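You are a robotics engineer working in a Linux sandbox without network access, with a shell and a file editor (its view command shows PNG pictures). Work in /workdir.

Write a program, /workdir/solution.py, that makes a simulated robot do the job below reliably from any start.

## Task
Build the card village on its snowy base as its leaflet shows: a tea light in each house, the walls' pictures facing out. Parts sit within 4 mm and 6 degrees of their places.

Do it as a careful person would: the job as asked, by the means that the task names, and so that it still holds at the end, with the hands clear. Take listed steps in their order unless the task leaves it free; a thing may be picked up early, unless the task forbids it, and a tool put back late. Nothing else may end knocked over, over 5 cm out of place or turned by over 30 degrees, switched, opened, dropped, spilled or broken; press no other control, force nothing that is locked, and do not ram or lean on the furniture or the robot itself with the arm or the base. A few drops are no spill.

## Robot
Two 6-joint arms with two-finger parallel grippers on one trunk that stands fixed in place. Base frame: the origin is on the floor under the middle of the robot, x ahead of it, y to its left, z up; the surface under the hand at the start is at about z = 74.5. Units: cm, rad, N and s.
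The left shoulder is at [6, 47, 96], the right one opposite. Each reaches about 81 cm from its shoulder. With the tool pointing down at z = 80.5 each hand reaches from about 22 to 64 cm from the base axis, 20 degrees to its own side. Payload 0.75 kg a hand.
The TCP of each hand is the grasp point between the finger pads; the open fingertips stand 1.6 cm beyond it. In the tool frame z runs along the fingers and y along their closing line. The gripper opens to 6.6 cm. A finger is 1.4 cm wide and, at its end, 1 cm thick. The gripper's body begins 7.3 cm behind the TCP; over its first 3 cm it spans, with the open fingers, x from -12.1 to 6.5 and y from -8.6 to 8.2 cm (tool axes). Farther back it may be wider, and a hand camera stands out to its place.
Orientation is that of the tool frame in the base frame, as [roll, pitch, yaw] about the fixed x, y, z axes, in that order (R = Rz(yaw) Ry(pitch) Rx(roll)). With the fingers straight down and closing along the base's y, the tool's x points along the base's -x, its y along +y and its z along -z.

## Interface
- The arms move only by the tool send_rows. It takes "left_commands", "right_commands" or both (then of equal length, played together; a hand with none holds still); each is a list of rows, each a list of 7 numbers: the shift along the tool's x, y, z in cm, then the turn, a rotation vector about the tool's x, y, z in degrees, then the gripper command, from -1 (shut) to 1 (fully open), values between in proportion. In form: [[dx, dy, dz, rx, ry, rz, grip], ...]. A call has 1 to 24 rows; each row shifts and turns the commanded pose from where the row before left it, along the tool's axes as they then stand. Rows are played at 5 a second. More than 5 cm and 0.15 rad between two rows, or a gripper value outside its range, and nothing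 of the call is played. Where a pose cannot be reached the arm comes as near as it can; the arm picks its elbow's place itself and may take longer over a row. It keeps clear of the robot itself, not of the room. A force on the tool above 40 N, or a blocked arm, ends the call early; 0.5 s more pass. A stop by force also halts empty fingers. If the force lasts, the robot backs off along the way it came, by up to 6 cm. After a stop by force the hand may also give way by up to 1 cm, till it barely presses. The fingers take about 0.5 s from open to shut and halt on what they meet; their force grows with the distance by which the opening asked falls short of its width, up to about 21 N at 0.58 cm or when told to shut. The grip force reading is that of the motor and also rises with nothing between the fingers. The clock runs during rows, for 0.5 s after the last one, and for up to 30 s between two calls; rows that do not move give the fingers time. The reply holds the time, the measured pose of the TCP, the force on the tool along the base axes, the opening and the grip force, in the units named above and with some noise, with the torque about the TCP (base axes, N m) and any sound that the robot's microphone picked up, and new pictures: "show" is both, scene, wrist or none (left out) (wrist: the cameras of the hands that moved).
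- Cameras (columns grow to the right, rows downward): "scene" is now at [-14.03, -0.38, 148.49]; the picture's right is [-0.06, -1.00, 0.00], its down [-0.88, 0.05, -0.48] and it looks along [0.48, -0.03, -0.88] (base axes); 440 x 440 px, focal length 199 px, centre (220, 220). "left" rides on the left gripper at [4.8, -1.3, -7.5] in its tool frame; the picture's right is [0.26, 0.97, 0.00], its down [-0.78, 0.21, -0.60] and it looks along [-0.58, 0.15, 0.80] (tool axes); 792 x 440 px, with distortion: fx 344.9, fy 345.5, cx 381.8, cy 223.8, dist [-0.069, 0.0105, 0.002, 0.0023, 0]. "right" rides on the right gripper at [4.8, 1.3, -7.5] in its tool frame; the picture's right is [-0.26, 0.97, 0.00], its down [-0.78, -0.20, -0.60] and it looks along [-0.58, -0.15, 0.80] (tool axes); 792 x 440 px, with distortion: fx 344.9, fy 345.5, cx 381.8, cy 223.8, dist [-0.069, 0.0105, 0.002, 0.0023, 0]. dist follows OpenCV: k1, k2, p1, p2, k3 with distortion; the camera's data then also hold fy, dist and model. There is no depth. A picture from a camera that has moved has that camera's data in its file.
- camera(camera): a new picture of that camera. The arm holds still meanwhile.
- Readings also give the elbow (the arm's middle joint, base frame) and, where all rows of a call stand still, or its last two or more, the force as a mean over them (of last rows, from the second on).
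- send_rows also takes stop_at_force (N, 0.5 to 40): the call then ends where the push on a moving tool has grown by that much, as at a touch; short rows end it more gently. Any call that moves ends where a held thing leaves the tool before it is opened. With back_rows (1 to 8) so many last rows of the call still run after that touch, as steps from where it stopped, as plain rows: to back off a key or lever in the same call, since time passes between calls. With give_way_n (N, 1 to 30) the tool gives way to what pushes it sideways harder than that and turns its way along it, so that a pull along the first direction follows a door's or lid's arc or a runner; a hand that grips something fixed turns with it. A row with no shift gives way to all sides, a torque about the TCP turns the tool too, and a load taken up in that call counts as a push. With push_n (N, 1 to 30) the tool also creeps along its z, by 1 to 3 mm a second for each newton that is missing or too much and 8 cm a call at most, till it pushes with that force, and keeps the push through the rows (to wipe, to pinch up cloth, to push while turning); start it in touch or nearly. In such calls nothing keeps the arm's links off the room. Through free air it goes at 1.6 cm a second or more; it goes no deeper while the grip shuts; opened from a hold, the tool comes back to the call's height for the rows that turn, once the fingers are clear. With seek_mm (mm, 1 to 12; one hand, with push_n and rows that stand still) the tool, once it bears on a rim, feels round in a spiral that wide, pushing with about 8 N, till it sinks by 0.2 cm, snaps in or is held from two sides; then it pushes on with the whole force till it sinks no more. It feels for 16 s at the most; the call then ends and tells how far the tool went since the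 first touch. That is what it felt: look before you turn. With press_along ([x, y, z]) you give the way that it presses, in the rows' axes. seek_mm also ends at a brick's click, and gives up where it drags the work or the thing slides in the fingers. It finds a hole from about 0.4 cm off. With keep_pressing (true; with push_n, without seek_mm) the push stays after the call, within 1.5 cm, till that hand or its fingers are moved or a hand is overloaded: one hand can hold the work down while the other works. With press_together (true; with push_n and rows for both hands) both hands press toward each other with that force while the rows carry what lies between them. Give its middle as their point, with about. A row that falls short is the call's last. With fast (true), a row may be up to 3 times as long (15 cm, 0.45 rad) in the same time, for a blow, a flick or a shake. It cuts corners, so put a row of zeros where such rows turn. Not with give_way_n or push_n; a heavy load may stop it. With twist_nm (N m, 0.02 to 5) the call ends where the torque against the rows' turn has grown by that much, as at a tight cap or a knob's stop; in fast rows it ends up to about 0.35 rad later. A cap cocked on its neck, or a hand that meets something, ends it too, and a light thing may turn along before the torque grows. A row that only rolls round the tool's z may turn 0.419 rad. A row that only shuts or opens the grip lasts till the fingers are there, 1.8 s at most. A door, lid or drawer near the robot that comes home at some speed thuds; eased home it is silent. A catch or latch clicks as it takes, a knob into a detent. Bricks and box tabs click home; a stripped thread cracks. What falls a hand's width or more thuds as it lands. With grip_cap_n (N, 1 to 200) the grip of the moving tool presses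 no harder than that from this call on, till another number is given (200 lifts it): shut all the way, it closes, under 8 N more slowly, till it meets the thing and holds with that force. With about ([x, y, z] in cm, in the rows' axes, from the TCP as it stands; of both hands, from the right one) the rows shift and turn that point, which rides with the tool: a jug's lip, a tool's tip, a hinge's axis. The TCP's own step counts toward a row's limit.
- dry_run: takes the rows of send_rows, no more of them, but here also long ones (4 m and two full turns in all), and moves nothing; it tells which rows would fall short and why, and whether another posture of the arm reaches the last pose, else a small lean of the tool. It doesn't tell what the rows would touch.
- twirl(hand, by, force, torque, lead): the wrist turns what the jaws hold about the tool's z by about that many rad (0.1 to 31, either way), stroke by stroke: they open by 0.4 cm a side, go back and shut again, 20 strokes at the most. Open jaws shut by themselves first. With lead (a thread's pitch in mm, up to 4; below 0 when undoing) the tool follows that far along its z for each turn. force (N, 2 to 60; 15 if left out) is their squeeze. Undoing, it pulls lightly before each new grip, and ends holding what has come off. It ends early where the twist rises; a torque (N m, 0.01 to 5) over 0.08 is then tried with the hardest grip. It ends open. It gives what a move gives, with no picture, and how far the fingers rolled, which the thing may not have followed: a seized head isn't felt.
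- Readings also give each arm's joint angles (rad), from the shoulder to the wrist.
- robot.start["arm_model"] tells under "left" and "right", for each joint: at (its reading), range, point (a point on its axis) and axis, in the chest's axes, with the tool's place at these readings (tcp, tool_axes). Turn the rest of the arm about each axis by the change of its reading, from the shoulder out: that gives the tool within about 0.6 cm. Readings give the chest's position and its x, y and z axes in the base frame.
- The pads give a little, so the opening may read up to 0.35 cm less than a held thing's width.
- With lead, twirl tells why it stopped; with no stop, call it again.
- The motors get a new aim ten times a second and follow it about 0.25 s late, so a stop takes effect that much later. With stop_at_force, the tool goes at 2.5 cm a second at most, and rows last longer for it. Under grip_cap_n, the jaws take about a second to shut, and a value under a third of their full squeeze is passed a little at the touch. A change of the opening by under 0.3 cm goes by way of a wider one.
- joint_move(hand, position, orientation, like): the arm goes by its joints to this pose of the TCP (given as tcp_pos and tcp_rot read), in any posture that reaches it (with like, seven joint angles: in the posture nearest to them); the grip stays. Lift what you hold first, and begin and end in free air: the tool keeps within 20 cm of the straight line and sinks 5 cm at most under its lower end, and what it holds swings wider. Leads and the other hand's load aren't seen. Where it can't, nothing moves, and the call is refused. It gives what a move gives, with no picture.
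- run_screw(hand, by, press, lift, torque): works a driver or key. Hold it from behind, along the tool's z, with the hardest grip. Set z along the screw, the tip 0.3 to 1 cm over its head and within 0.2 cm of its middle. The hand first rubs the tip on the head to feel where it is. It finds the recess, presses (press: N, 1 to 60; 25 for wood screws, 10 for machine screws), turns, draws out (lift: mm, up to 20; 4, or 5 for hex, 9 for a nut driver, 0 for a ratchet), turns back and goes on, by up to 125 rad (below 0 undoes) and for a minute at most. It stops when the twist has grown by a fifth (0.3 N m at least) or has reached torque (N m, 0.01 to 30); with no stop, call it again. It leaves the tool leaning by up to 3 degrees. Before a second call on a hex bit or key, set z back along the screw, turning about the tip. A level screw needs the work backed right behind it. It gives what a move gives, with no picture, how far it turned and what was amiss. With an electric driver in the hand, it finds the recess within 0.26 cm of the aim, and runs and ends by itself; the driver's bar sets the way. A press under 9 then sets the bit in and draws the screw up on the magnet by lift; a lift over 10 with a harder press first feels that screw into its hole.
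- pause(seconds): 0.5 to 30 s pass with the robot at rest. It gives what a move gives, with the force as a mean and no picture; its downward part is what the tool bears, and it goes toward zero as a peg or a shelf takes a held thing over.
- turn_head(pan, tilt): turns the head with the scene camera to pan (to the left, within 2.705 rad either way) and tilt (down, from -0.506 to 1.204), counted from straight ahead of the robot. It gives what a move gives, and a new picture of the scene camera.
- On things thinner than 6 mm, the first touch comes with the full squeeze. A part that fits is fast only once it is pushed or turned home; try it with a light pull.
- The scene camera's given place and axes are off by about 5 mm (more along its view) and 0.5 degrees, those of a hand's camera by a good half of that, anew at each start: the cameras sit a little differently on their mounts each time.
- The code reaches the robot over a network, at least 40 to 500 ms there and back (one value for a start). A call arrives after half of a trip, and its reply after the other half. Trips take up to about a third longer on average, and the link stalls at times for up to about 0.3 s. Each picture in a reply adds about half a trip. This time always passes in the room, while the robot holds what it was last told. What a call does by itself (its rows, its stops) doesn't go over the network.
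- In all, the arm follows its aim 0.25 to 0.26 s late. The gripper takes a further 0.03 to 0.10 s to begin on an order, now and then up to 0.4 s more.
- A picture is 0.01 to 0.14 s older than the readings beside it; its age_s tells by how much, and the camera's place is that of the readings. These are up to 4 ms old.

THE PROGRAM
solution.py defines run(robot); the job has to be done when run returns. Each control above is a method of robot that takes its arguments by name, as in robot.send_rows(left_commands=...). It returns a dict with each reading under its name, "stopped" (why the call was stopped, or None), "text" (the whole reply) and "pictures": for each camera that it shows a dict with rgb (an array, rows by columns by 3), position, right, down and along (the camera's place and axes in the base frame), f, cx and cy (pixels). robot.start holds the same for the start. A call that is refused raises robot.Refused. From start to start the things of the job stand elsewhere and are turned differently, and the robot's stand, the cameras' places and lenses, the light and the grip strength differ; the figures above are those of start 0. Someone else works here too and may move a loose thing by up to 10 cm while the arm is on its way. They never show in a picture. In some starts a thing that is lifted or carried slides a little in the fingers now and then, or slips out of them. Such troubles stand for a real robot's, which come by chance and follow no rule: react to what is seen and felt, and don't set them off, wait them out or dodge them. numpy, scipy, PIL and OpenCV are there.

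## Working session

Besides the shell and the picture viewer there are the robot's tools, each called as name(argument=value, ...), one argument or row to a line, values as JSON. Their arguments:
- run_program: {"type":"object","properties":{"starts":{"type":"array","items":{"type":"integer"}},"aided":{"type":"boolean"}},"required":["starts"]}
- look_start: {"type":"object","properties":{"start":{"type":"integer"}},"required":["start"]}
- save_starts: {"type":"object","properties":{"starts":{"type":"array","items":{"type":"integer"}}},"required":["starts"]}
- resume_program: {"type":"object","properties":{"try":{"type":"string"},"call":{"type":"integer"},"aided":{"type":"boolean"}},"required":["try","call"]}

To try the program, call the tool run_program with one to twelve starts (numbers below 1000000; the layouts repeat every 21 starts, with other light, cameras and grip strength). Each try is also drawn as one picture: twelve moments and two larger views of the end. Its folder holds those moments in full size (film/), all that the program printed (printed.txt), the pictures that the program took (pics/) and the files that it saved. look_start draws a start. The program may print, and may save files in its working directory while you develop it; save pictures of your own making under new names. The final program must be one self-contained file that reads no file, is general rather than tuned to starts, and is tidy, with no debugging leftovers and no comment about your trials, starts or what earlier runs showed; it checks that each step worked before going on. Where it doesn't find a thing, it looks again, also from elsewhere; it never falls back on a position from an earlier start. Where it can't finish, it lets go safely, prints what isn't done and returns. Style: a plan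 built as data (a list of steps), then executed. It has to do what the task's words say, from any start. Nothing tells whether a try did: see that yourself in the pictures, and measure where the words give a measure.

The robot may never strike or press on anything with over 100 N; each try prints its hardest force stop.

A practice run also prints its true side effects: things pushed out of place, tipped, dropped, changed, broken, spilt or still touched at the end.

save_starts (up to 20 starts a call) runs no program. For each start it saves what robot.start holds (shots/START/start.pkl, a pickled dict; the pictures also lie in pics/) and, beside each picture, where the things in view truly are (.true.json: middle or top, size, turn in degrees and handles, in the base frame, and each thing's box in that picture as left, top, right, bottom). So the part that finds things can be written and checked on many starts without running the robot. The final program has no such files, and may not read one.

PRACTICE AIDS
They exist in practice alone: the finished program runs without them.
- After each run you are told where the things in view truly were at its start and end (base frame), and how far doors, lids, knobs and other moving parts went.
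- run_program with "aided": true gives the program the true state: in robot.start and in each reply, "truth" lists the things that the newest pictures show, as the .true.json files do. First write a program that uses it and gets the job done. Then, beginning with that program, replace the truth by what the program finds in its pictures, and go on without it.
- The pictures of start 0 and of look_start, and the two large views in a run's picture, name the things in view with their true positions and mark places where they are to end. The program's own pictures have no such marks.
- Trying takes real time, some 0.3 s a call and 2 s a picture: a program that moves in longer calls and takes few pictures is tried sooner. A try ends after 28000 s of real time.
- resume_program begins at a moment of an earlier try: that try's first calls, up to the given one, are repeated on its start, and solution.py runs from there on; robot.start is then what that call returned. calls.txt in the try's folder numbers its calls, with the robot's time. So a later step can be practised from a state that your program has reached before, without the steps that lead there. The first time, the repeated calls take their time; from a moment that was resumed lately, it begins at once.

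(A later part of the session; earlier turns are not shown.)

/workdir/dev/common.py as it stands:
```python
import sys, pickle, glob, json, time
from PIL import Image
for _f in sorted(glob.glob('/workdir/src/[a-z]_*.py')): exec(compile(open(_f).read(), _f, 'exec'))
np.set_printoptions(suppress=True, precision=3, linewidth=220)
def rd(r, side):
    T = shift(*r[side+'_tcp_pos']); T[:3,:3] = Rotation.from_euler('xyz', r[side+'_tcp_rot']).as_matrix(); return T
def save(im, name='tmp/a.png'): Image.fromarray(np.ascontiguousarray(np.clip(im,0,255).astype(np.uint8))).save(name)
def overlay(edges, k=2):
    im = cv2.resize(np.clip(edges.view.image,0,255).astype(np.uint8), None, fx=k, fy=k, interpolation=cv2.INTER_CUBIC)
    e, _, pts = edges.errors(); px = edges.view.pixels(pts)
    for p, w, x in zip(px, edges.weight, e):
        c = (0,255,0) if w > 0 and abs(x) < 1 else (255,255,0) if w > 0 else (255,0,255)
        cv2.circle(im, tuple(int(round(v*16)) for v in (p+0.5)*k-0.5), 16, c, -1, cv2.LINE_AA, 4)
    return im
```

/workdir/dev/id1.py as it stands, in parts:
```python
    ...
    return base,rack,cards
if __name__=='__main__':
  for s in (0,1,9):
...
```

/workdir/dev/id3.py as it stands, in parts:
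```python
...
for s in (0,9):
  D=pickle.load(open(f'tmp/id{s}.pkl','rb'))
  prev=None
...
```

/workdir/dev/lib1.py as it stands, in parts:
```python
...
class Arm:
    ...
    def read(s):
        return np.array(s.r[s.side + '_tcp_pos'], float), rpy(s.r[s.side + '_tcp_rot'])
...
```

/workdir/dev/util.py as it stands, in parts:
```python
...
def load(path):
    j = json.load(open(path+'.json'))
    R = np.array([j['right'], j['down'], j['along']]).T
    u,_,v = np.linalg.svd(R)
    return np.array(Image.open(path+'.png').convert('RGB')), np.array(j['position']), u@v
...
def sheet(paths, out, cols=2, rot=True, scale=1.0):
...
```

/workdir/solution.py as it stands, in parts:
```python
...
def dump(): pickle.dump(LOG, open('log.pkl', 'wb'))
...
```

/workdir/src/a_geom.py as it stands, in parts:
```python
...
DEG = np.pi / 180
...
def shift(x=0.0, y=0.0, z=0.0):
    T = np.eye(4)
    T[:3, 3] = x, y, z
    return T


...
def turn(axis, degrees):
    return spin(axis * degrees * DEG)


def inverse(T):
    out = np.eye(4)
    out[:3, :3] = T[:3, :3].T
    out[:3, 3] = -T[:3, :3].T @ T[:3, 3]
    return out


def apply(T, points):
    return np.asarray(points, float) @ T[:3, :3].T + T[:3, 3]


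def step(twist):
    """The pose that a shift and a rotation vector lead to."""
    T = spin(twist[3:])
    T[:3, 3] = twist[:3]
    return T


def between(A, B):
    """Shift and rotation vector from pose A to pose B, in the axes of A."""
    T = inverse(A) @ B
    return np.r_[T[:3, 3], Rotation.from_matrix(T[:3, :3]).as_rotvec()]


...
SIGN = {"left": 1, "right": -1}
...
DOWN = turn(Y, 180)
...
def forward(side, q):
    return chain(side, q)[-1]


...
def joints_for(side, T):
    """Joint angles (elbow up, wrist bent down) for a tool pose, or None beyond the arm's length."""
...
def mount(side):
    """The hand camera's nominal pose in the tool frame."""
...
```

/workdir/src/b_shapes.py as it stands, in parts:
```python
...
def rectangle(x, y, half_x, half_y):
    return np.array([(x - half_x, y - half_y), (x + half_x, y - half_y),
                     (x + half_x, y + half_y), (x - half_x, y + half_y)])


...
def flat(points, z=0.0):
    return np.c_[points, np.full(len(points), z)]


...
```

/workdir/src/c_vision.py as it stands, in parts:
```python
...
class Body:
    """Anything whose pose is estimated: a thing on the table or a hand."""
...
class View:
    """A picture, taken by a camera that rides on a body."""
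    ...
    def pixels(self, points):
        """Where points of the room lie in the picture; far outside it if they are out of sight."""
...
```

View /workdir/start0/pics/000_scene.png

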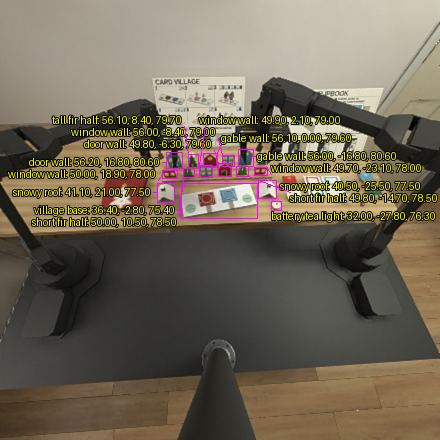

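```bash
cd /workdir && ls start0/pics runs/005_start0/pics runs/004_start0/pics shots/0 shots/0/pics; cat shots/0/pics/000_scene.true.json | python3 -c "
import json,sys
d=json.load(sys.stdin)
for k,v in d.items():
    if k!='things': print(k,v)
for t in d['things']: print(t)
"
```

```text
runs/004_start0/pics:
000_left.json
000_left.png
000_right.json
000_right.png
000_scene.json
000_scene.png
002_left.json
002_left.png
003_left.json
003_left.png
005_left.json
005_left.png
006_left.json
006_left.png
009_left.json
009_left.png
011_left.json
011_left.png
014_left.json
014_left.png
016_left.json
016_left.png
018_left.json
018_left.png
021_left.json
021_left.png
023_left.json
023_left.png
024_right.json
024_right.png
027_left.json
027_left.png
031_left.json
031_left.png

runs/005_start0/pics:
000_left.json
000_left.png
000_right.json
000_right.png
000_scene.json
000_scene.png
002_left.json
002_left.png
003_left.json
003_left.png
005_left.json
005_left.png
006_left.json
006_left.png
007_left.json
007_left.png
009_left.json
009_left.png
012_left.json
012_left.png
013_left.json
013_left.png
015_left.json
015_left.png
017_left.json
017_left.png
018_left.json
018_left.png
020_left.json
020_left.png
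022_left.json
022_left.png
024_left.json
024_left.png
026_left.json
026_left.png
028_left.json
028_left.png
029_left.json
029_left.png
032_right.json
032_right.png
034_right.json
034_right.png
035_right.json
035_right.png
038_right.json
038_right.png
039_right.json
039_right.png
042_right.json
042_right.png
043_right.json
043_right.png
044_right.json
044_right.png
047_right.json
047_right.png

shots/0:
pics
start.pkl

shots/0/pics:
000_left.json
000_left.png
000_left.true.json
000_right.json
000_right.png
000_right.true.json
000_scene.json
000_scene.png
000_scene.true.json

start0/pics:
000_left.json
000_left.png
000_right.json
000_right.png
000_scene.json
000_scene.png
time_s 0.0
{'name': 'village base', 'centre': [36.4, -2.8, 75.4], 'size': [32.0, 11.5, 1.8], 'yaw': -81.0, 'tilt': 0, 'foot_top_z': [74.5, 76.3], 'box': [181, 183, 257, 218]}
{'name': 'battery tea light', 'centre': [64.0, 9.4, 76.3], 'size': [3.8, 3.8, 3.6], 'yaw': 20.0, 'tilt': 0, 'foot_top_z': [74.5, 78.1]}
{'name': 'snowy roof', 'centre': [41.1, 21.0, 77.5], 'size': [7.6, 7.6, 6.1], 'yaw': -87.0, 'tilt': 0, 'foot_top_z': [74.5, 80.6], 'box': [157, 183, 174, 202]}
{'name': 'door wall', 'centre': [49.8, -6.3, 79.6], 'size': [6.2, 0.3, 9.0], 'yaw': -90.0, 'tilt': 0, 'foot_top_z': [75.1, 84.1], 'box': [218, 163, 231, 176]}
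{'name': 'gable wall', 'centre': [56.1, 0.0, 79.6], 'size': [6.2, 0.3, 9.0], 'yaw': -90.0, 'tilt': 0, 'foot_top_z': [75.1, 84.1], 'box': [203, 153, 217, 167]}
{'name': 'window wall', 'centre': [50.0, 18.9, 78.0], 'size': [5.5, 0.3, 5.8], 'yaw': -90.0, 'tilt': 0, 'foot_top_z': [75.1, 80.9], 'box': [162, 170, 177, 178]}
{'name': 'window wall', 'centre': [49.7, -23.1, 78.0], 'size': [5.5, 0.3, 5.8], 'yaw': -90.0, 'tilt': 0, 'foot_top_z': [75.1, 80.9], 'box': [254, 167, 267, 175]}
{'name': 'battery tea light', 'centre': [32.0, -27.8, 76.3], 'size': [3.8, 3.8, 3.6], 'yaw': -111.0, 'tilt': 0, 'foot_top_z': [74.5, 78.1], 'box': [271, 201, 281, 210]}
{'name': 'snowy roof', 'centre': [40.5, -25.5, 77.5], 'size': [7.6, 7.6, 6.1], 'yaw': -95.0, 'tilt': 0, 'foot_top_z': [74.5, 80.6], 'box': [258, 180, 276, 198]}
{'name': 'door wall', 'centre': [56.2, 16.8, 80.6], 'size': [6.2, 0.3, 11.0], 'yaw': -90.0, 'tilt': 0, 'foot_top_z': [75.1, 86.1], 'box': [166, 152, 182, 168]}
{'name': 'gable wall', 'centre': [56.0, -16.8, 80.6], 'size': [6.2, 0.3, 11.0], 'yaw': -90.0, 'tilt': 0, 'foot_top_z': [75.1, 86.1], 'box': [238, 149, 253, 166]}
{'name': 'window wall', 'centre': [56.0, -8.4, 79.0], 'size': [5.5, 0.3, 7.8], 'yaw': -90.0, 'tilt': 0, 'foot_top_z': [75.1, 82.9], 'box': [222, 155, 234, 166]}
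{'name': 'window wall', 'centre': [49.9, 2.1, 79.0], 'size': [5.5, 0.3, 7.8], 'yaw': -90.0, 'tilt': 0, 'foot_top_z': [75.1, 82.9], 'box': [199, 165, 212, 177]}
{'name': 'short fir half', 'centre': [50.0, 10.5, 78.5], 'size': [5.4, 0.3, 6.8], 'yaw': -90.0, 'tilt': 0, 'foot_top_z': [75.1, 82.0], 'box': [183, 168, 194, 177]}
{'name': 'tall fir half', 'centre': [56.1, 8.4, 79.7], 'size': [5.4, 0.3, 9.2], 'yaw': -90.0, 'tilt': 0, 'foot_top_z': [75.1, 84.3], 'box': [188, 154, 198, 168]}
{'name': 'short fir half', 'centre': [49.8, -14.7, 78.5], 'size': [5.4, 0.3, 6.8], 'yaw': -90.0, 'tilt': 0, 'foot_top_z': [75.1, 82.0], 'box': [236, 166, 248, 176]}
```

```bash
cd /workdir && python3 -c "
exec(open('dev/util.py').read())
import glob
sheet(['runs/005_start0/pics/%s.png'%n for n in ['003_left','007_left','013_left','020_left','026_left','028_left','047_right','035_right']],'tmp/a.png')
"
```

```text
(no output)
```

View /workdir/tmp/a.png

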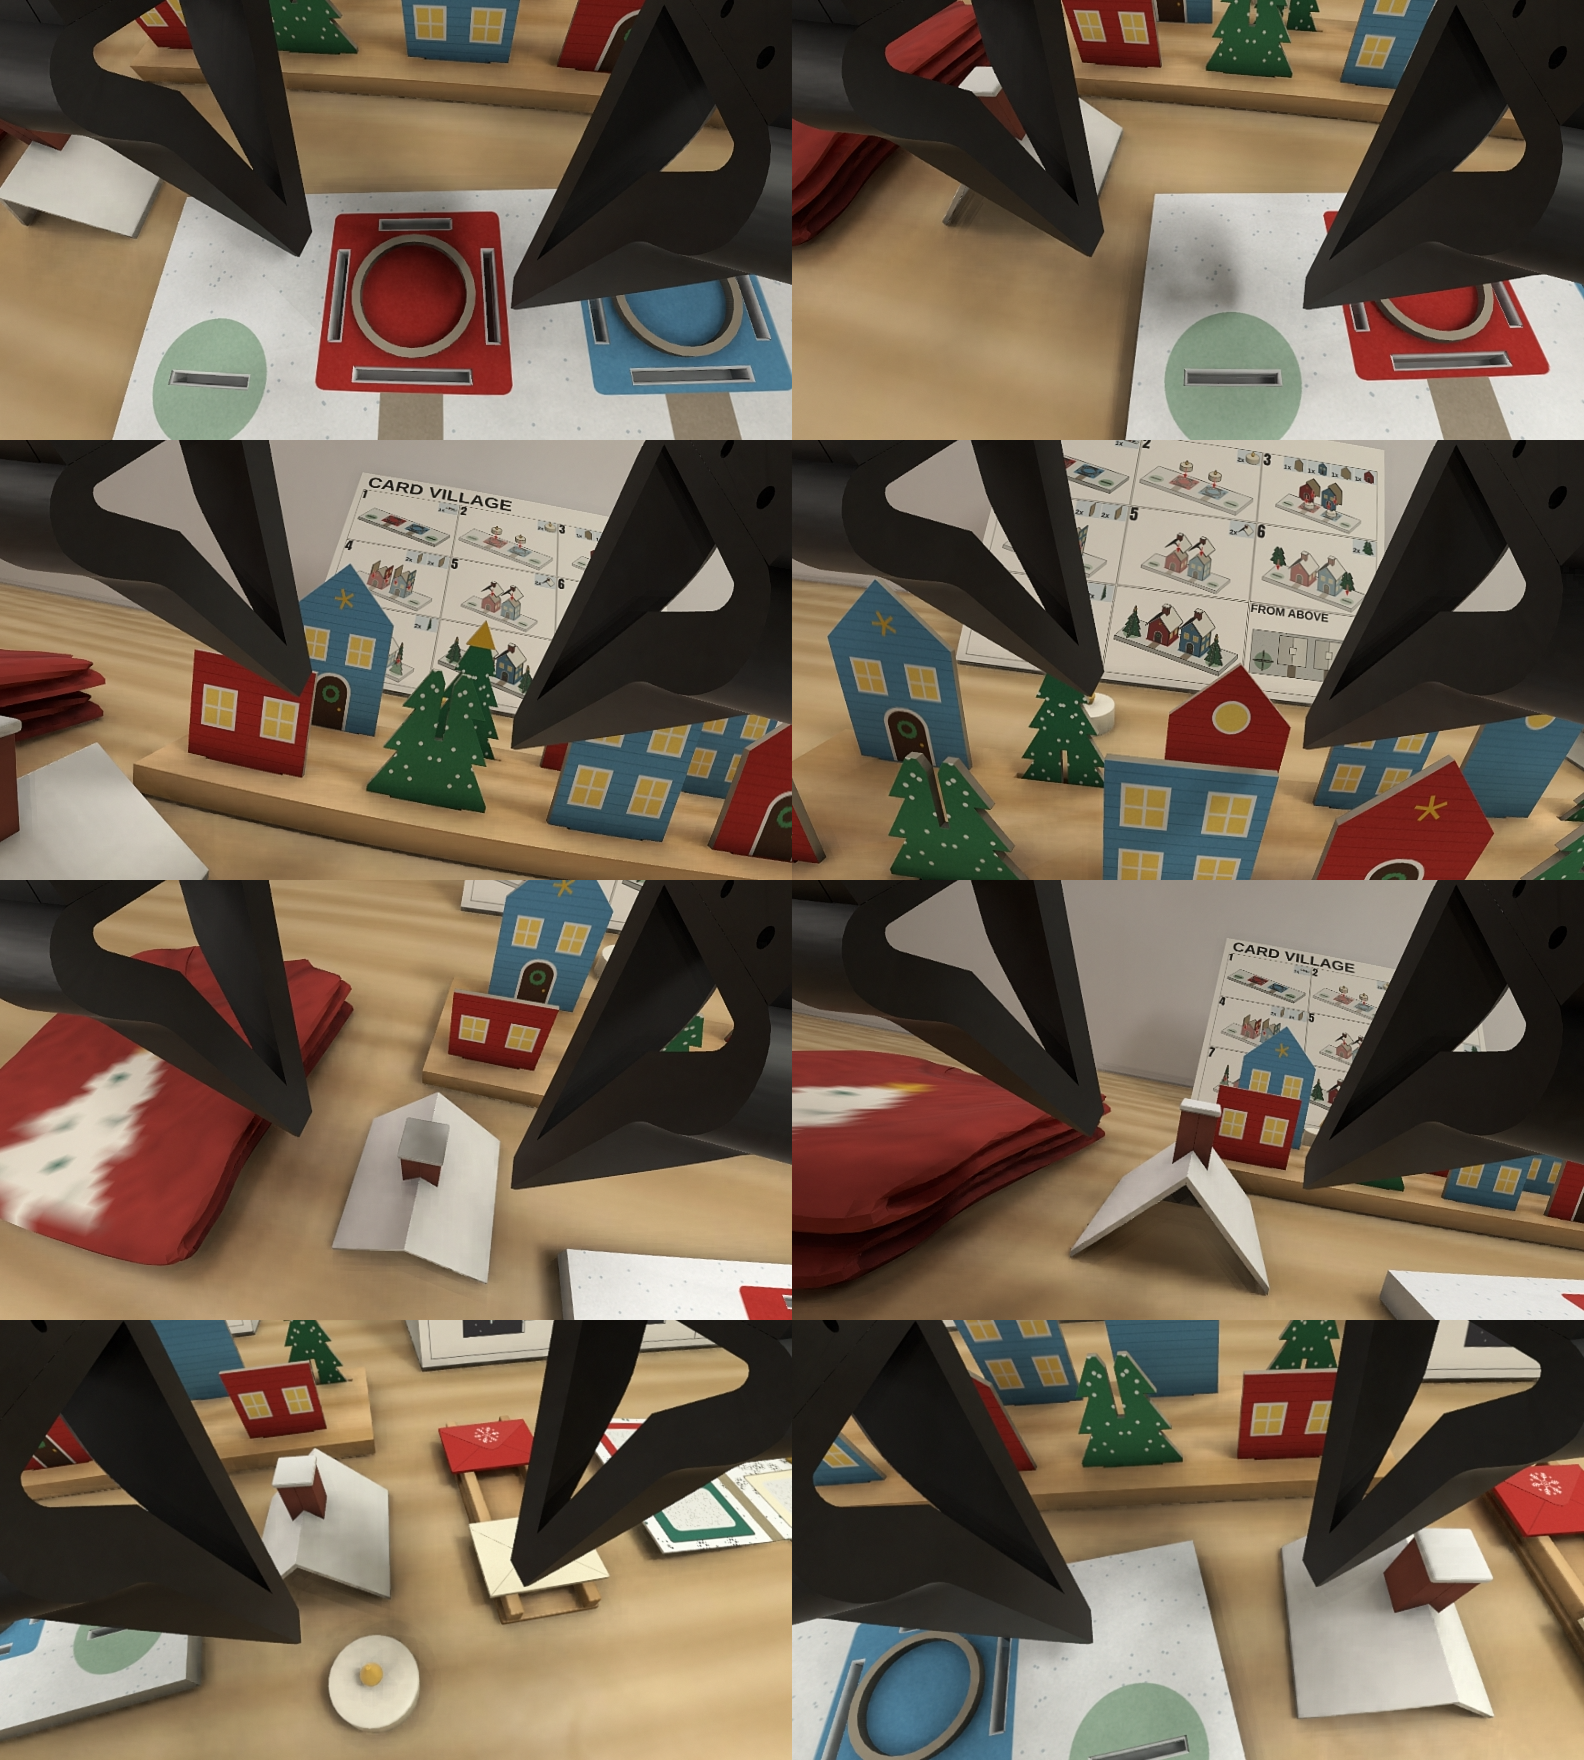

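```bash
cd /workdir && cat > dev/e5.py <<'EOF'

import pickle
def rd(r, side):
    T = shift(*r[side+'_tcp_pos']); T[:3,:3] = Rotation.from_euler('xyz', r[side+'_tcp_rot']).as_matrix(); return T
def run(robot):
    LOG=[]
    aim={}
    def send(side, Ts, tag, hold=0):
        rows=[]
        for T in Ts:
            t=between(aim[side],T); aim[side]=T
            rows.append([float(v) for v in np.r_[t[:3],t[3:]/DEG,1]])
        rows+=[[0]*6+[1]]*hold
        r=robot.send_rows(**{side+'_commands':rows})
        LOG.append(dict(tag=tag,side=side,aim=aim[side],T=rd(r,side),F=r[side+'_force'],M=r[side+'_torque'],t=r['clock'],q=r[side+'_joint angles']))
        return r
    for side,g in SIGN.items():
        T=shift(36,8*g,92)@turn(Z,-30*g)@DOWN
        r=robot.joint_move(hand=side,position=[float(v) for v in T[:3,3]],orientation=[float(v) for v in Rotation.from_matrix(T[:3,:3]).as_euler('xyz')]) if side=='left' else None
        if r is None: break
        print(r['text']); print({k:v for k,v in r.items() if k not in('text','pictures')})
        aim[side]=T
        print(robot.dry_run(left_commands=[[0,0,0,0,0,0,1],[0,0,-60,0,0,0,1]]))
        q0=joints_for(side,T)
        for i in range(3): send(side,[T],'hold')
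        for j in range(6):
            stepj=0.003 if j in(0,3,4,5) else 0.005
            for k in list(range(1,9))+list(range(7,-9,-1))+list(range(-7,1)):
                q=q0.copy(); q[j]+=k*stepj
                send(side,[forward(side,q)],f'j{j}')
        for rep in range(6):
            q=q0+np.array([0.05,0.08,-0.08,0.05,0.05,0.05])*(-1)**rep
            send(side,[forward(side,q)],'away')
            send(side,[T],'back')
            if rep<2:
                for i in range(3): send(side,[T],'creep',hold=5)
            else:
                amp=np.array([0.01,0.03,0.025,0.015,0.015,0.015])
                send(side,[forward(side,q0+amp*(-1)**(k//2)*(1-(k//2)/10)) for k in range(20)]+[T],'dither')
    pickle.dump(LOG,open('log.pkl','wb'))
EOF
cat src/a_geom.py dev/e5.py > solution.py
```

```text
(no output)
```

run_program(
  starts=[0],
  aided=true,
)

```text
start 0: the program ran to its end; ended at 205 s after 219 calls; force stops 0; side effects: none; picture: runs/007_start0/film.png
truly, at the start (base frame, cm): village base middle [36.4, -2.8, 75.4], turned -81.0 degrees; battery tea light middle [64.0, 9.4, 76.3], turned 20.0 degrees; snowy roof middle [41.1, 21.0, 77.5], turned -87.0 degrees; door wall middle [49.8, -6.3, 79.6], turned -90.0 degrees; gable wall middle [56.1, 0.0, 79.6], turned -90.0 degrees; window wall middle [50.0, 18.9, 78.0], turned -90.0 degrees; window wall middle [49.7, -23.1, 78.0], turned -90.0 degrees; battery tea light middle [32.0, -27.8, 76.3], turned -111.0 degrees; snowy roof middle [40.5, -25.5, 77.5], turned -95.0 degrees; door wall middle [56.2, 16.8, 80.6], turned -90.0 degrees; gable wall middle [56.0, -16.8, 80.6], turned -90.0 degrees; window wall middle [56.0, -8.4, 79.0], turned -90.0 degrees; window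 wall middle [49.9, 2.1, 79.0], turned -90.0 degrees; short fir half middle [50.0, 10.5, 78.5], turned -90.0 degrees; tall fir half middle [56.1, 8.4, 79.7], turned -90.0 degrees; short fir half middle [49.8, -14.7, 78.5], turned -90.0 degrees
truly, at the end (base frame, cm): village base middle [36.4, -2.8, 75.4], turned -81.0 degrees; battery tea light middle [64.0, 9.4, 76.3], turned 20.0 degrees; snowy roof middle [41.1, 21.0, 77.5], turned -87.0 degrees; door wall middle [49.8, -6.3, 79.6], turned -90.0 degrees; gable wall middle [56.1, 0.0, 79.6], turned -90.0 degrees; window wall middle [50.0, 18.9, 78.0], turned -90.0 degrees; window wall middle [49.7, -23.1, 78.0], turned -90.0 degrees; battery tea light middle [32.0, -27.8, 76.3], turned -111.0 degrees; snowy roof middle [40.5, -25.5, 77.5], turned -95.0 degrees; door wall middle [56.2, 16.8, 80.6], turned -90.0 degrees; gable wall middle [56.0, -16.8, 80.6], turned -90.0 degrees; window wall middle [56.0, -8.4, 79.0], turned -90.0 degrees; window wall middle [49.9, 2.1, 79.0], turned -90.0 degrees; short fir half middle [50.0, 10.5, 78.5], turned -90.0 degrees; tall fir half middle [56.1, 8.4, 79.7], turned -90.0 degrees; short fir half middle [49.8, -14.7, 78.5], turned -90.0 degrees
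would fall short: row 2 (row 2: joint 5 at its end (1 is at the shoulder); short by 40.6 cm and 0.0 rad; no clear posture reaches the last pose from here)', 'left hand would fall short': 'row 2 (row 2: joint 5 at its end (1 is at the shoulder); short by 40.6 cm and 0.0 rad; no clear posture reaches the last pose from here)', 'truth': [{'name': 'village base', 'centre': [36.4, -2.8, 75.4], 'size': [32.0, 11.5, 1.8], 'yaw': -81.0, 'tilt': 0, 'foot_top_z': [74.5, 76.3]}, {'name': 'battery tea light', 'centre': [64.0, 9.4, 76.3], 'size': [3.8, 3.8, 3.6], 'yaw': 20.0, 'tilt': 0, 'foot_top_z': [74.5, 78.1]}, {'name': 'snowy roof', 'centre': [41.1, 21.0, 77.5], 'size': [7.6, 7.6, 6.1], 'yaw': -87.0, 'tilt': 0, 'foot_top_z': [74.5, 80.6]}, {'name': 'door wall', 'centre': [49.8, -6.3, 79.6], 'size': [6.2, 0.3, 9.0], 'yaw': -90.0, 'tilt': 0, 'foot_top_z': [75.1, 84.1]}, {'name': 'gable wall', 'centre': [56.1, 0.0, 79.6], 'size': [6.2, 0.3, 9.0], 'yaw': -90.0, 'tilt': 0, 'foot_top_z': [75.1, 84.1]}, {'name': 'window wall', 'centre': [50.0, 18.9, 78.0], 'size': [5.5, 0.3, 5.8], 'yaw': -90.0, 'tilt': 0, 'foot_top_z': [75.1, 80.9]}, {'name': 'window wall', 'centre': [49.7, -23.1, 78.0], 'size': [5.5, 0.3, 5.8], 'yaw': -90.0, 'tilt': 0, 'foot_top_z': [75.1, 80.9]}, {'name': 'battery tea light', 'centre': [32.0, -27.8, 76.3], 'size': [3.8, 3.8, 3.6], 'yaw': -111.0, 'tilt': 0, 'foot_top_z': [74.5, 78.1]}, {'name': 'snowy roof', 'centre': [40.5, -25.5, 77.5], 'size': [7.6, 7.6, 6.1], 'yaw': -95.0, 'tilt': 0, 'foot_top_z': [74.5, 80.6]}, {'name': 'door wall', 'centre': [56.2, 16.8, 80.6], 'size': [6.2, 0.3, 11.0], 'yaw': -90.0, 'tilt': 0, 'foot_top_z': [75.1, 86.1]}, {'name': 'gable wall', 'centre': [56.0, -16.8, 80.6], 'size': [6.2, 0.3, 11.0], 'yaw': -90.0, 'tilt': 0, 'foot_top_z': [75.1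, 86.1]}, {'name': 'window wall', 'centre': [56.0, -8.4, 79.0], 'size': [5.5, 0.3, 7.8], 'yaw': -90.0, 'tilt': 0, 'foot_top_z': [75.1, 82.9]}, {'name': 'window wall', 'centre': [49.9, 2.1, 79.0], 'size': [5.5, 0.3, 7.8], 'yaw': -90.0, 'tilt': 0, 'foot_top_z': [75.1, 82.9]}, {'name': 'short fir half', 'centre': [50.0, 10.5, 78.5], 'size': [5.4, 0.3, 6.8], 'yaw': -90.0, 'tilt': 0, 'foot_top_z': [75.1, 82.0]}, {'name': 'tall fir half', 'centre': [56.1, 8.4, 79.7], 'size': [5.4, 0.3, 9.2], 'yaw': -90.0, 'tilt': 0, 'foot_top_z': [75.1, 84.3]}, {'name': 'short fir half', 'centre': [49.8, -14.7, 78.5], 'size': [5.4, 0.3, 6.8], 'yaw': -90.0, 'tilt': 0, 'foot_top_z': [75.1, 82.0]}], 'pictures': {}}
```

```bash
cd /workdir && head -c 2500 runs/007_start0/printed.txt; echo; cat > dev/id4.py <<'EOF'
exec(open('dev/common.py').read())
L=pickle.load(open('runs/007_start0/log.pkl','rb'))
q0=joints_for('left',L[0]['aim']); print(q0)
last=None
for l in L:
    c=(joints_for('left',l['aim'])-q0)*1000; q=(joints_for('left',l['T'])-q0)*1000
    if l['tag'][0]=='j':
        j=int(l['tag'][1])
        if l['tag']!=last: print('\n',l['tag'],end=' ')
        print(f'{c[j]:.0f}:{q[j]:.1f}',end=' ')
    else: print('\n',l['tag'],q.round(1),l['F'],l['t'],end='')
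    last=l['tag']
EOF
python3 dev/id4.py
```

```text
clock: 1.1
left_tcp_pos: [35.56, 8.42, 91.13]
left_tcp_rot: [3.13, -0.024, 2.627]
left_force: [-6.4, 6.0, -0.8]
left_torque: [0.02, 0.04, 0.09]
left_gripper_width: 6.58
left_grip_force: 0.0
left_joint angles: [0.918, 0.525, 0.0, 1.311, -0.002, 1.332, 0.401]
left_elbow: [18.31, 30.74, 118.9]
right_tcp_pos: [32.15, -14.6, 103.0]
right_tcp_rot: [-3.124, -0.015, -3.136]
right_force: [-2.6, -2.4, -1.4]
right_torque: [-0.04, -0.09, 0.0]
right_gripper_width: 6.63
right_grip_force: 0.1
right_joint angles: [0.89, 0.211, 0.0, 1.396, 0.002, 1.557, 0.885]
right_elbow: [13.66, -37.59, 124.11]
chest position: [-0.0, -0.0, 96.0]
chest axes: [[1.0, 0.0, 0.0], [0.0, 1.0, 0.0], [0.0, 0.0, 1.0]]
head pan, tilt: [-0.056, 1.07]
{'stopped': None, 'clock': 1.1, 'left_tcp_pos': [35.56, 8.42, 91.13], 'left_tcp_rot': [3.13, -0.024, 2.627], 'left_force': [-6.4, 6.0, -0.8], 'left_torque': [0.02, 0.04, 0.09], 'left_gripper_width': 6.58, 'left_grip_force': 0.0, 'left_joint angles': [0.918, 0.525, 0.0, 1.311, -0.002, 1.332, 0.401], 'left_elbow': [18.31, 30.74, 118.9], 'right_tcp_pos': [32.15, -14.6, 103.0], 'right_tcp_rot': [-3.124, -0.015, -3.136], 'right_force': [-2.6, -2.4, -1.4], 'right_torque': [-0.04, -0.09, 0.0], 'right_gripper_width': 6.63, 'right_grip_force': 0.1, 'right_joint angles': [0.89, 0.211, 0.0, 1.396, 0.002, 1.557, 0.885], 'right_elbow': [13.66, -37.59, 124.11], 'chest position': [-0.0, -0.0, 96.0], 'chest axes': [[1.0, 0.0, 0.0], [0.0, 1.0, 0.0], [0.0, 0.0, 1.0]], 'head pan, tilt': [-0.056, 1.07], 'truth': [{'name': 'village base', 'centre': [36.4, -2.8, 75.4], 'size': [32.0, 11.5, 1.8], 'yaw': -81.0, 'tilt': 0, 'foot_top_z': [74.5, 76.3]}, {'name': 'battery tea light', 'centre': [64.0, 9.4, 76.3], 'size': [3.8, 3.8, 3.6], 'yaw':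 20.0, 'tilt': 0, 'foot_top_z': [74.5, 78.1]}, {'name': 'snowy roof', 'centre': [41.1, 21.0, 77.5], 'size': [7.6, 7.6, 6.1], 'yaw': -87.0, 'tilt': 0, 'foot_top_z': [74.5, 80.6]}, {'name': 'door wall', 'centre': [49.8, -6.3, 79.6], 'size': [6.2, 0.3, 9.0], 'yaw': -90.0, 'tilt': 0, 'foot_top_z': [75.1, 84.1]}, {'name': 'gable wall', 'centre': [56.1, 0.0, 79.6], 'size': [6.2, 0.3, 9.0], 'yaw': -90.0, 'tilt': 0, 'foot_top_z': [75.1, 84.1]}, {'name': 'window wall', 'centre': [50.0, 18.9, 78.0], 'size': [5.5, 0.3, 5.8], 'yaw': -90.0, 'tilt': 0, 'foot_top_z': [75.1, 80.9]}, {'name': 'window wall', 'centre': [49.7, -23.1, 78.0], 'size': [5.5, 0.3, 5.8], 'yaw': -90.0, 'tilt': 0, 'foot_top_z': [75.1, 80.9]}, {'name': 'battery tea light', 'centre': [32.
[ 0.915  0.519  1.291 -0.     1.331  0.392]

 hold [ 1.6  8.9 16.8 -1.8 -0.   7. ] [-5.9, 7.8, -0.4] 2.0
 hold [ 2.   9.7 15.5 -2.8  0.9  5.5] [-5.0, 6.5, -0.4] 2.9
 hold [ 1.9 10.1 14.5 -2.8  1.5  5.5] [-4.3, 6.9, -0.8] 3.7
 j0 3:2.1 6:2.0 9:5.2 12:8.3 15:9.2 18:11.4 21:14.6 24:18.4 21:18.5 18:18.4 15:18.1 12:17.9 9:14.9 6:12.5 3:9.7 -0:6.1 -3:3.5 -6:0.8 -9:-4.3 -12:-4.6 -15:-8.9 -18:-13.0 -21:-13.2 -24:-19.5 -21:-19.7 -18:-19.7 -15:-19.6 -12:-19.5 -9:-16.0 -6:-11.8 -3:-8.2 -0:-5.0 
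 j1 5:13.7 10:14.2 15:17.0 20:25.4 25:30.1 30:33.1 35:40.0 40:43.9 35:46.6 30:46.0 25:45.7 20:46.3 15:46.0 10:45.9 5:39.6 -0:40.0 -5:29.6 -10:26.4 -15:19.1 -20:17.1 -25:9.8 -30:8.1 -35:-0.3 -40:-4.1 -35:-8.0 -30:-7.1 -25:-6.8 -20:-6.7 -15:-6.6 -10:-4.7 -5:-2.7 -0:7.7 
 j2 5:13.9 10:15.6 15:18.5 20:25.2 25:29.0 30:33.1 35:33.0 40:42.7 35:44.5 30:42.2 25:39.1 20:29.5 15:27.3 10:28.5 5:23.7 0:18.2 -5:14.7 -10:8.0 -15:-0.1 -20:-2.6 -25:-11.7 -30:-13.2 -35:-19.8 -40:-24.3 -35:-24.5 -30:-16.0 -25:-16.3 -20:-6.5 -15:-6.0 -10:-0.4 -5:4.8 0:9.1 
 j3 3:1.3 6:4.4 9:4.4 12:11.4 15:11.4 18:11.4 21:19.4 24:21.3 21:21.3 18:19.4 15:19.4 12:11.9 9:11.9 6:11.9 3:0.9 0:0.9 -3:0.9 -6:0.9 -9:-3.9 -12:-6.6 -15:-6.6 -18:-14.2 -21:-18.9 -24:-20.0 -21:-20.0 -18:-17.4 -15:-18.1 -12:-18.1 -9:-9.3 -6:-9.3 -3:-9.7 0:-1.8 
 j4 3:-5.7 6:-3.2 9:-0.9 12:15.6 15:15.9 18:14.6 21:15.1 24:15.0 21:15.0 18:14.5 15:17.5 12:8.3 9:8.3 6:12.9 3:2.0 -0:3.7 -3:-5.1 -6:-5.1 -9:-8.6 -12:-8.8 -15:-19.1 -18:-20.1 -21:-20.1 -24:-23.2 -21:-24.9 -18:-24.6 -15:-12.2 -12:-11.1 -9:-14.3 -6:-14.1 -3:-14.3 -0:-6.8 
 j5 3:4.4 6:4.4 9:10.1 12:10.1 15:10.0 18:12.9 21:13.5 24:18.1 21:19.9 18:20.0 15:19.9 12:17.4 9:17.8 6:17.7 3:17.7 -0:11.6 -3:9.7 -6:0.3 -9:0.3 -12:0.4 -15:-9.3 -18:-9.3 -21:-9.3 -24:-9.3 -21:-9.3 -18:-12.2 -15:-12.2 -12:-12.2 -9:-12.2 -6:-7.4 -3:-7.3 -0:-0.4 
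 away [ 51.   84.1 -53.3  43.   44.5  46.3] [-5.3, 7.4, -0.1] 165.8
 back [-2.  32.5  5.8  3.7 -1.9  0.8] [5.9, -7.6, -0.7] 166.7
 creep [-3.  30.4 10.   3.7 -4.  -0.2] [6.4, -8.3, -0.7] 168.5
 creep [-3.  29.8 10.7  3.7 -4.1 -0.1] [6.1, -7.0, 0.3] 170.3
 creep [-2.9 29.1 11.2  3.6 -3.9 -2. ] [5.9, -6.5, -1.1] 172.1
 away [-51.  -51.5  87.9 -47.5 -46.9 -49.3] [7.0, -6.8, 0.4] 172.9
 back [ 0.6 -3.7 33.9 -0.1 -7.6 -6.4] [-6.2, 7.1, -1.2] 173.8
 creep [-0.1  0.3 29.4  2.6 -5.8 -6.8] [-5.2, 6.8, -0.6] 175.6
 creep [ 0.   0.9 27.9  2.6 -5.  -6.7] [-3.8, 5.9, -0.8] 177.5
 creep [ 0.8  0.7 28.3  0.9 -6.7 -4.5] [-3.7, 5.8, 0.1] 179.3
 away [ 50.9  73.  -37.3  44.9  36.6  44.6] [-5.6, 7.7, -1.5] 180.1
 back [ 7.  26.4 13.9  1.3 -2.7 11.4] [6.4, -7.9, 0.2] 180.9
 dither [ 3.7 11.4 23.4 -1.7 -5.9  4. ] [-1.0, 1.2, -1.3] 185.8
 away [-50.1 -46.4  80.7 -44.2 -44.7 -44.5] [6.9, -6.6, -0.3] 186.6
 back [-0.2  4.8 25.2 -5.7 -5.  -0.9] [-5.2, 7.6, -1.3] 187.4
 dither [-2.3 18.4 14.2  1.7 -6.2  0.1] [2.1, -2.8, -0.4] 192.3
 away [ 52.6  85.5 -53.4  42.4  39.1  48. ] [-6.8, 8.8, -1.0] 193.1
 back [ 1.3 40.  -3.2  3.5  4.1  3.2] [6.3, -8.2, -0.2] 193.9
 dither [-0.7 16.6 21.   0.2 -9.5  3.1] [1.0, -2.5, -0.8] 198.8
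 away [-49.5 -48.3  90.9 -47.4 -58.5 -47.4] [6.4, -6.8, -0.7] 199.6
 back [  1.4   3.6  28.9  -7.4 -11.2  -5.8] [-4.9, 6.3, -1.7] 200.5
 dither [ 1.6 17.8 19.4 -2.7 -7.9  2.1] [-0.2, 0.2, -1.1] 205.4
```

```bash
cd /workdir && cat > dev/id5.py <<'EOF'
exec(open('dev/common.py').read())
from scipy.optimize import least_squares
PRI=np.r_[np.array([1,1,1.5,3,3,3])*DEG,0.8,0.8,0.3,[0.3]*3,[0.3*DEG]*3]
def cam(side,q,p): return shift(*p[6:9])@forward(side,q+p[:6])@mount(side)@step(p[9:])
def calib(side,d):
    def f(p): return np.concatenate([between(cam(side,joints_for(side,x['T']),p),x['true']@mount(side))/np.repeat([0.05,0.1*DEG],3) for x in d]+[p/PRI])
    return least_squares(f,np.zeros(15),loss='soft_l1',x_scale=PRI).x
if __name__=='__main__':
  rng=np.random.default_rng(0); out={}
  for s in (0,1,9):
    D=pickle.load(open(f'tmp/id{s}.pkl','rb'))
    for side in SIGN:
        d=[x for x in D if x['side']==side and x['sp'][0]>0.6*x['sp'][1] and x['tag']=='big']
        P=calib(side,d); out[s,side]=P
        print(s,side,P[:6]/DEG,P[6:12],P[12:]/DEG)
        for n in (4,6,8):
            E=[];M=[]
            for rep in range(4):
                p=calib(side,[d[i] for i in rng.choice(len(d),n,replace=False)])
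                E+= [between(cam(side,joints_for(side,x['T']),p),x['true']@mount(side)) for x in d]
                M.append(between(mount(side)@step(P[9:])@inverse(mount(side)),mount(side)@step(p[9:])@inverse(mount(side)))[:3])
            E=np.array(E); print('   n',n,'rms',np.sqrt((E[:,:3]**2).sum(1).mean()).round(3),(np.sqrt((E[:,3:]**2).sum(1).mean())/DEG).round(2),'mount err',np.sqrt((np.array(M)**2).mean(0)))
  pickle.dump(out,open('tmp/cal.pkl','wb'))
EOF
python3 dev/id5.py; cat runs/005_start0/calls.txt | head -5; ls runs/005_start0
```

```text
0 left [-0.226 -0.364  0.295  0.762  1.713  0.602] [ 0.78   0.046  0.01  -0.105 -0.106 -0.473] [0.119 0.077 0.06 ]
   n 4 rms 0.106 0.21 mount err [0.043 0.039 0.094]
   n 6 rms 0.105 0.15 mount err [0.024 0.021 0.091]
   n 8 rms 0.1 0.18 mount err [0.027 0.041 0.038]
0 right [-0.428 -0.211  0.073  2.203  0.586  1.532] [ 0.406 -0.299 -0.021 -0.021  0.106 -0.031] [-0.399  0.339  0.238]
   n 4 rms 0.053 0.13 mount err [0.007 0.026 0.03 ]
   n 6 rms 0.05 0.12 mount err [0.007 0.008 0.037]
   n 8 rms 0.05 0.11 mount err [0.003 0.01  0.017]
1 left [-0.125 -0.046 -0.249  1.362  1.686  3.706] [ 0.674  0.339 -0.026 -0.162  0.29  -0.659] [ 0.039 -0.007 -0.018]
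   n 4 rms 0.118 0.16 mount err [0.021 0.025 0.234]
   n 6 rms 0.072 0.12 mount err [0.013 0.014 0.062]
   n 8 rms 0.071 0.12 mount err [0.006 0.018 0.039]
1 right [-0.304 -0.019  0.411 -0.201 -1.692 -3.541] [-0.706  0.28  -0.012  0.056 -0.095 -0.073] [ 0.051 -0.235 -0.21 ]
   n 4 rms 0.07 0.11 mount err [0.017 0.023 0.044]
   n 6 rms 0.064 0.12 mount err [0.006 0.015 0.025]
   n 8 rms 0.056 0.11 mount err [0.012 0.018 0.033]
9 left [-1.048 -0.11  -0.512  3.454 -1.799 -0.909] [-0.805  0.405 -0.057  0.194 -0.219  0.24 ] [-0.048 -0.153 -0.116]
   n 4 rms 0.136 0.19 mount err [0.048 0.047 0.149]
   n 6 rms 0.121 0.16 mount err [0.022 0.019 0.127]
   n 8 rms 0.099 0.16 mount err [0.003 0.017 0.065]
9 right [ 0.73   0.244 -0.246 -2.082 -1.224 -0.453] [-0.435  0.219 -0.12  -0.198 -0.154 -0.097] [0.107 0.098 0.085]
   n 4 rms 0.055 0.12 mount err [0.008 0.023 0.021]
   n 6 rms 0.05 0.1 mount err [0.018 0.019 0.046]
   n 8 rms 0.045 0.09 mount err [0.017 0.014 0.023]
1 2.0 s send_rows
2 4.2 s send_rows
3 6.2 s send_rows
4 8.4 s send_rows
5 11.3 s send_rows
calls.txt
film
film.png
log.pkl
pics
printed.txt
solution.py
```

```bash
cd /workdir && cat > dev/m4.py <<'EOF'
exec(open('dev/id5.py').read().split("if __name__")[0])
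CAL=pickle.load(open('tmp/cal.pkl','rb'))
L=pickle.load(open('runs/005_start0/log.pkl','rb'))
def getview(n):
    l=L[n-1]; side=l['side']; pic=l['r']['pictures'][side]
    C=cam(side,joints_for(side,rd(l['r'],side)),CAL[0,side])
    return View(pic,Body('h',C),np.eye(4))
def crop(v,p,half=110,k=4):
    c=v.pixels(np.array(p,float)).round().astype(int); x0,y0=c-half
    M=np.array([[k,0,-k*x0+(k-1)/2],[0,k,-k*y0+(k-1)/2]],float)
    return cv2.warpAffine(np.clip(v.image,0,255).astype(np.uint8),M,(2*half*k,2*half*k),flags=cv2.INTER_CUBIC),M
def draw(im,M,v,P,col=(0,255,0)):
    px=v.pixels(np.array(P,float))@M[:,:2].T+M[:,2]
    cv2.polylines(im,[(px*16).astype(np.int32)],True,col,1,cv2.LINE_AA,4)
if __name__=='__main__':
    for i,l in enumerate(L): print(i+1,l['side'],list(l['r'].get('pictures',{})),end='; ')
    ims=[]
    for n,(x,y,yaw) in ((26,(41.1,21,-87)),(28,(41.1,21,-87)),(35,(40.5,-25.5,-95)),(47,(40.5,-25.5,-95))):
        v=getview(n); T=shift(x,y,TABLE)@turn(Z,yaw)
        im,M=crop(v,[x,y,77.5],125,3)
        for s in (-1,1):
            draw(im,M,v,apply(T,[(0,-3.8,4.02),(0,3.8,4.02),(3.8*s,3.8,0.21),(3.8*s,-3.8,0.21)]))
        draw(im,M,v,apply(T,flat(rectangle(0,0,0.75,0.75),6.1)))
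        ims.append(im[::-1,::-1])
    save(np.vstack([np.hstack(ims[:2]),np.hstack(ims[2:])]))
EOF
python3 dev/m4.py
```

```text
1 right []; 2 left ['left']; 3 left ['left']; 4 left ['left']; 5 left ['left']; 6 left ['left']; 7 left ['left']; 8 left []; 9 left ['left']; 10 left ['left']; 11 left ['left']; 12 left []; 13 left ['left']; 14 left ['left']; 15 left ['left']; 16 left []; 17 left ['left']; 18 left ['left']; 19 left []; 20 left ['left']; 21 left ['left']; 22 left ['left']; 23 left []; 24 right ['right']; 25 right ['right']; 26 right ['right']; 27 right []; 28 right ['right']; 29 right ['right']; 30 right []; 31 right ['right']; 32 right ['right']; 33 right ['right']; 34 right []; 35 right ['right']; 36 right []; Traceback (most recent call last):
  File "/workdir/dev/m4.py", line 19, in <module>
    v=getview(n); T=shift(x,y,TABLE)@turn(Z,yaw)
  File "/workdir/dev/m4.py", line 5, in getview
    l=L[n-1]; side=l['side']; pic=l['r']['pictures'][side]
      ~^^^^^
IndexError: list index out of range
```

View /workdir/tmp/a.png

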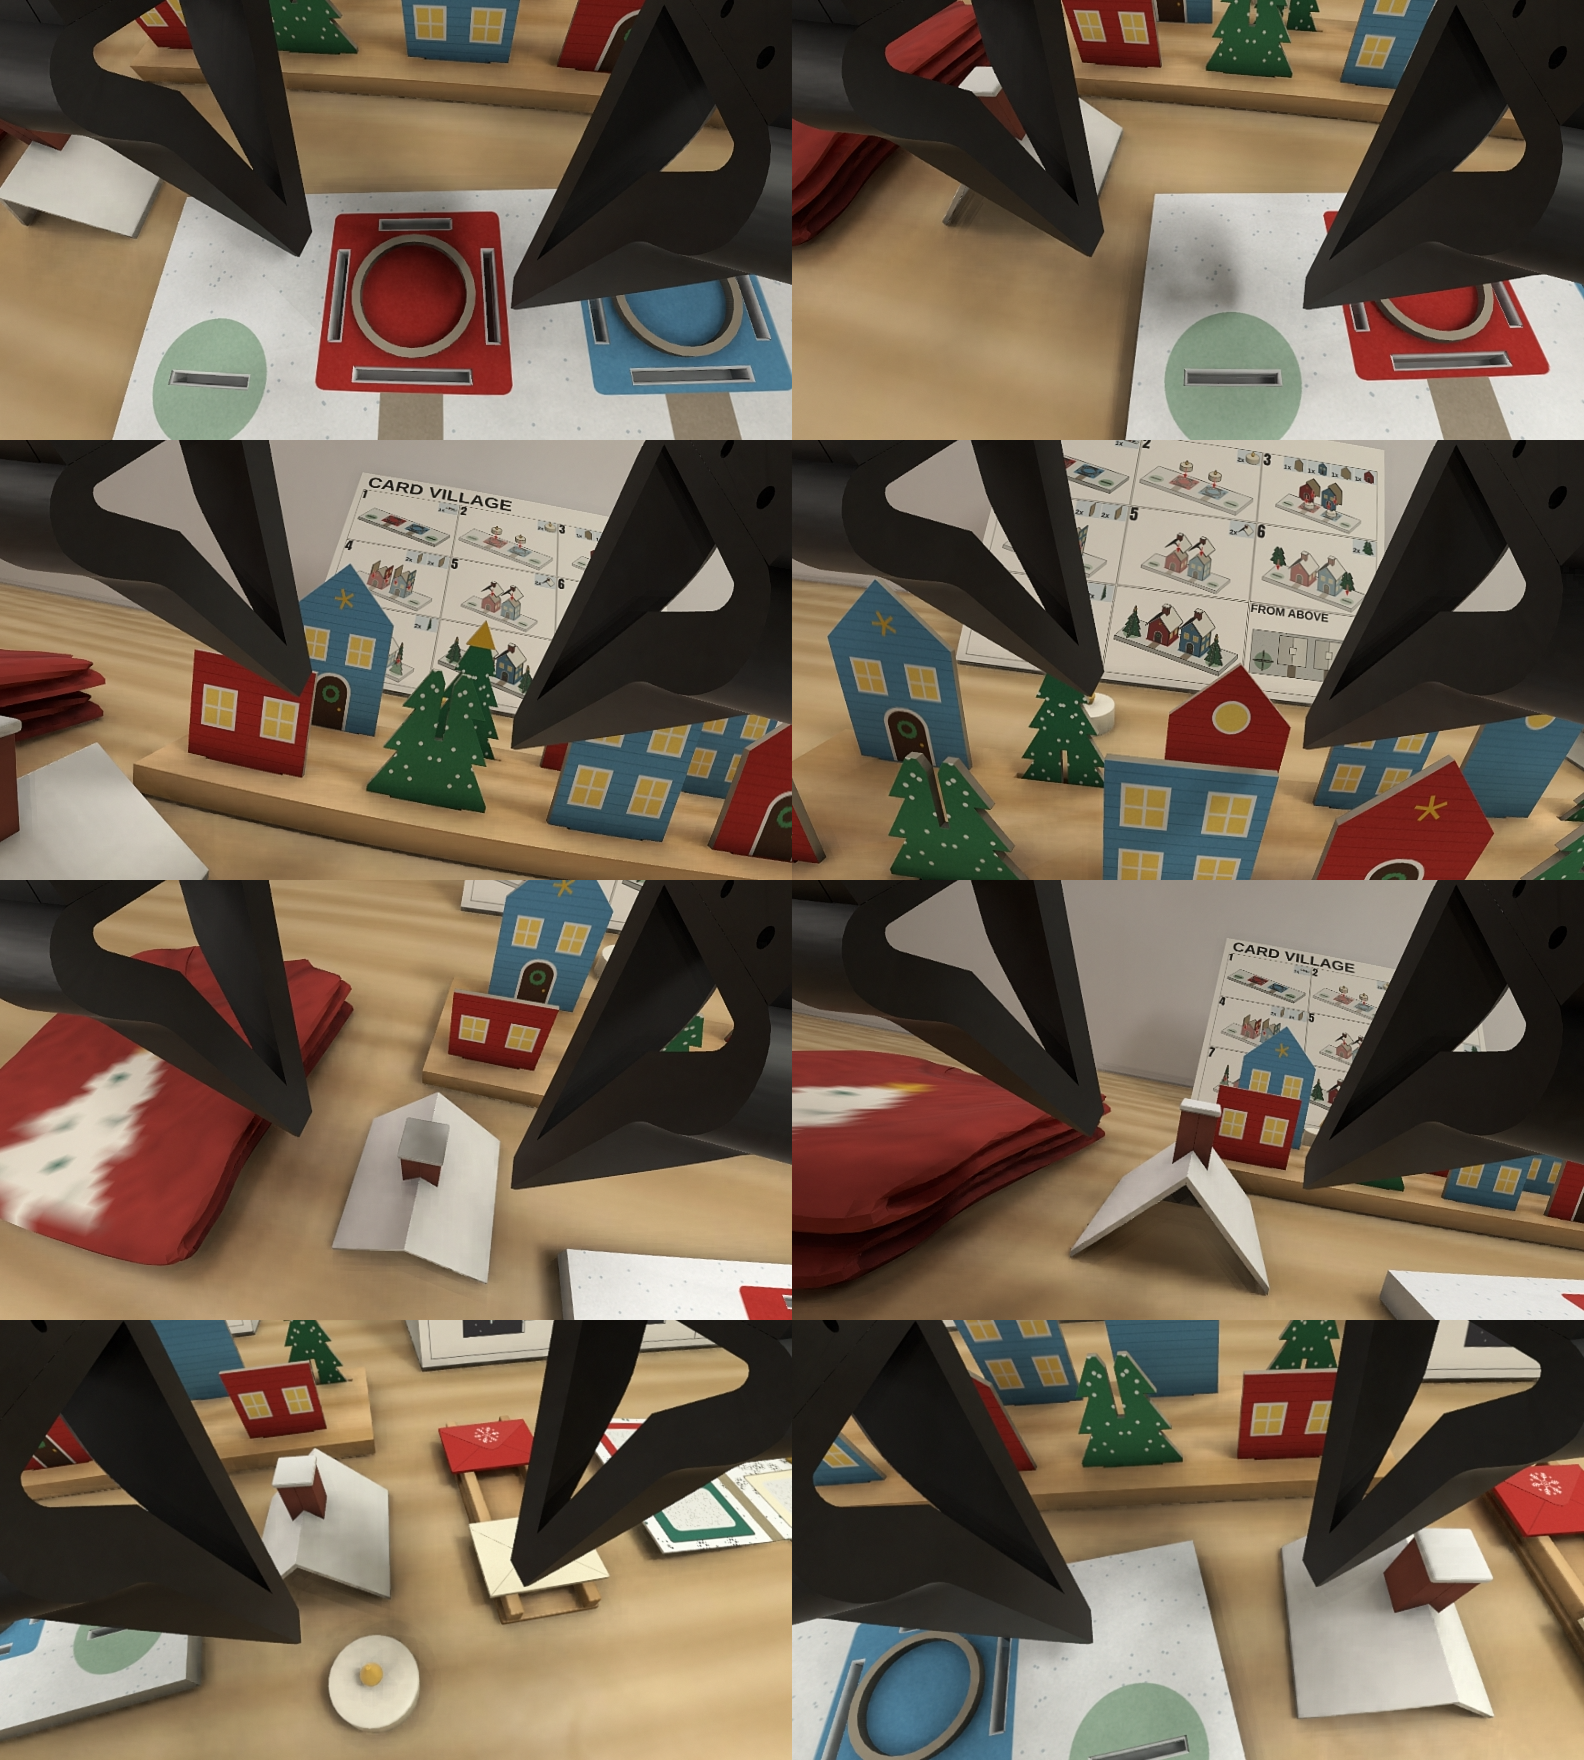

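```bash
cd /workdir && python3 - <<'EOF'
s=open('dev/m4.py').read()
s=s.replace("    l=L[n-1]; side=l['side']; pic=l['r']['pictures'][side]\n","    im=np.array(Image.open(glob.glob('runs/005_start0/pics/%03d_*.png'%n)[0]).convert('RGB'))\n    l=[l for l in L if l['r'].get('pictures') and np.array_equal(l['r']['pictures'][l['side']]['rgb'],im)][0]; side=l['side']; pic=l['r']['pictures'][side]\n")
s=s.replace("    for i,l in enumerate(L): print(i+1,l['side'],list(l['r'].get('pictures',{})),end='; ')\n","")
open('dev/m4.py','w').write(s)
EOF
python3 dev/m4.py && mv tmp/a.png tmp/b.png
```

```text
(no output)
```

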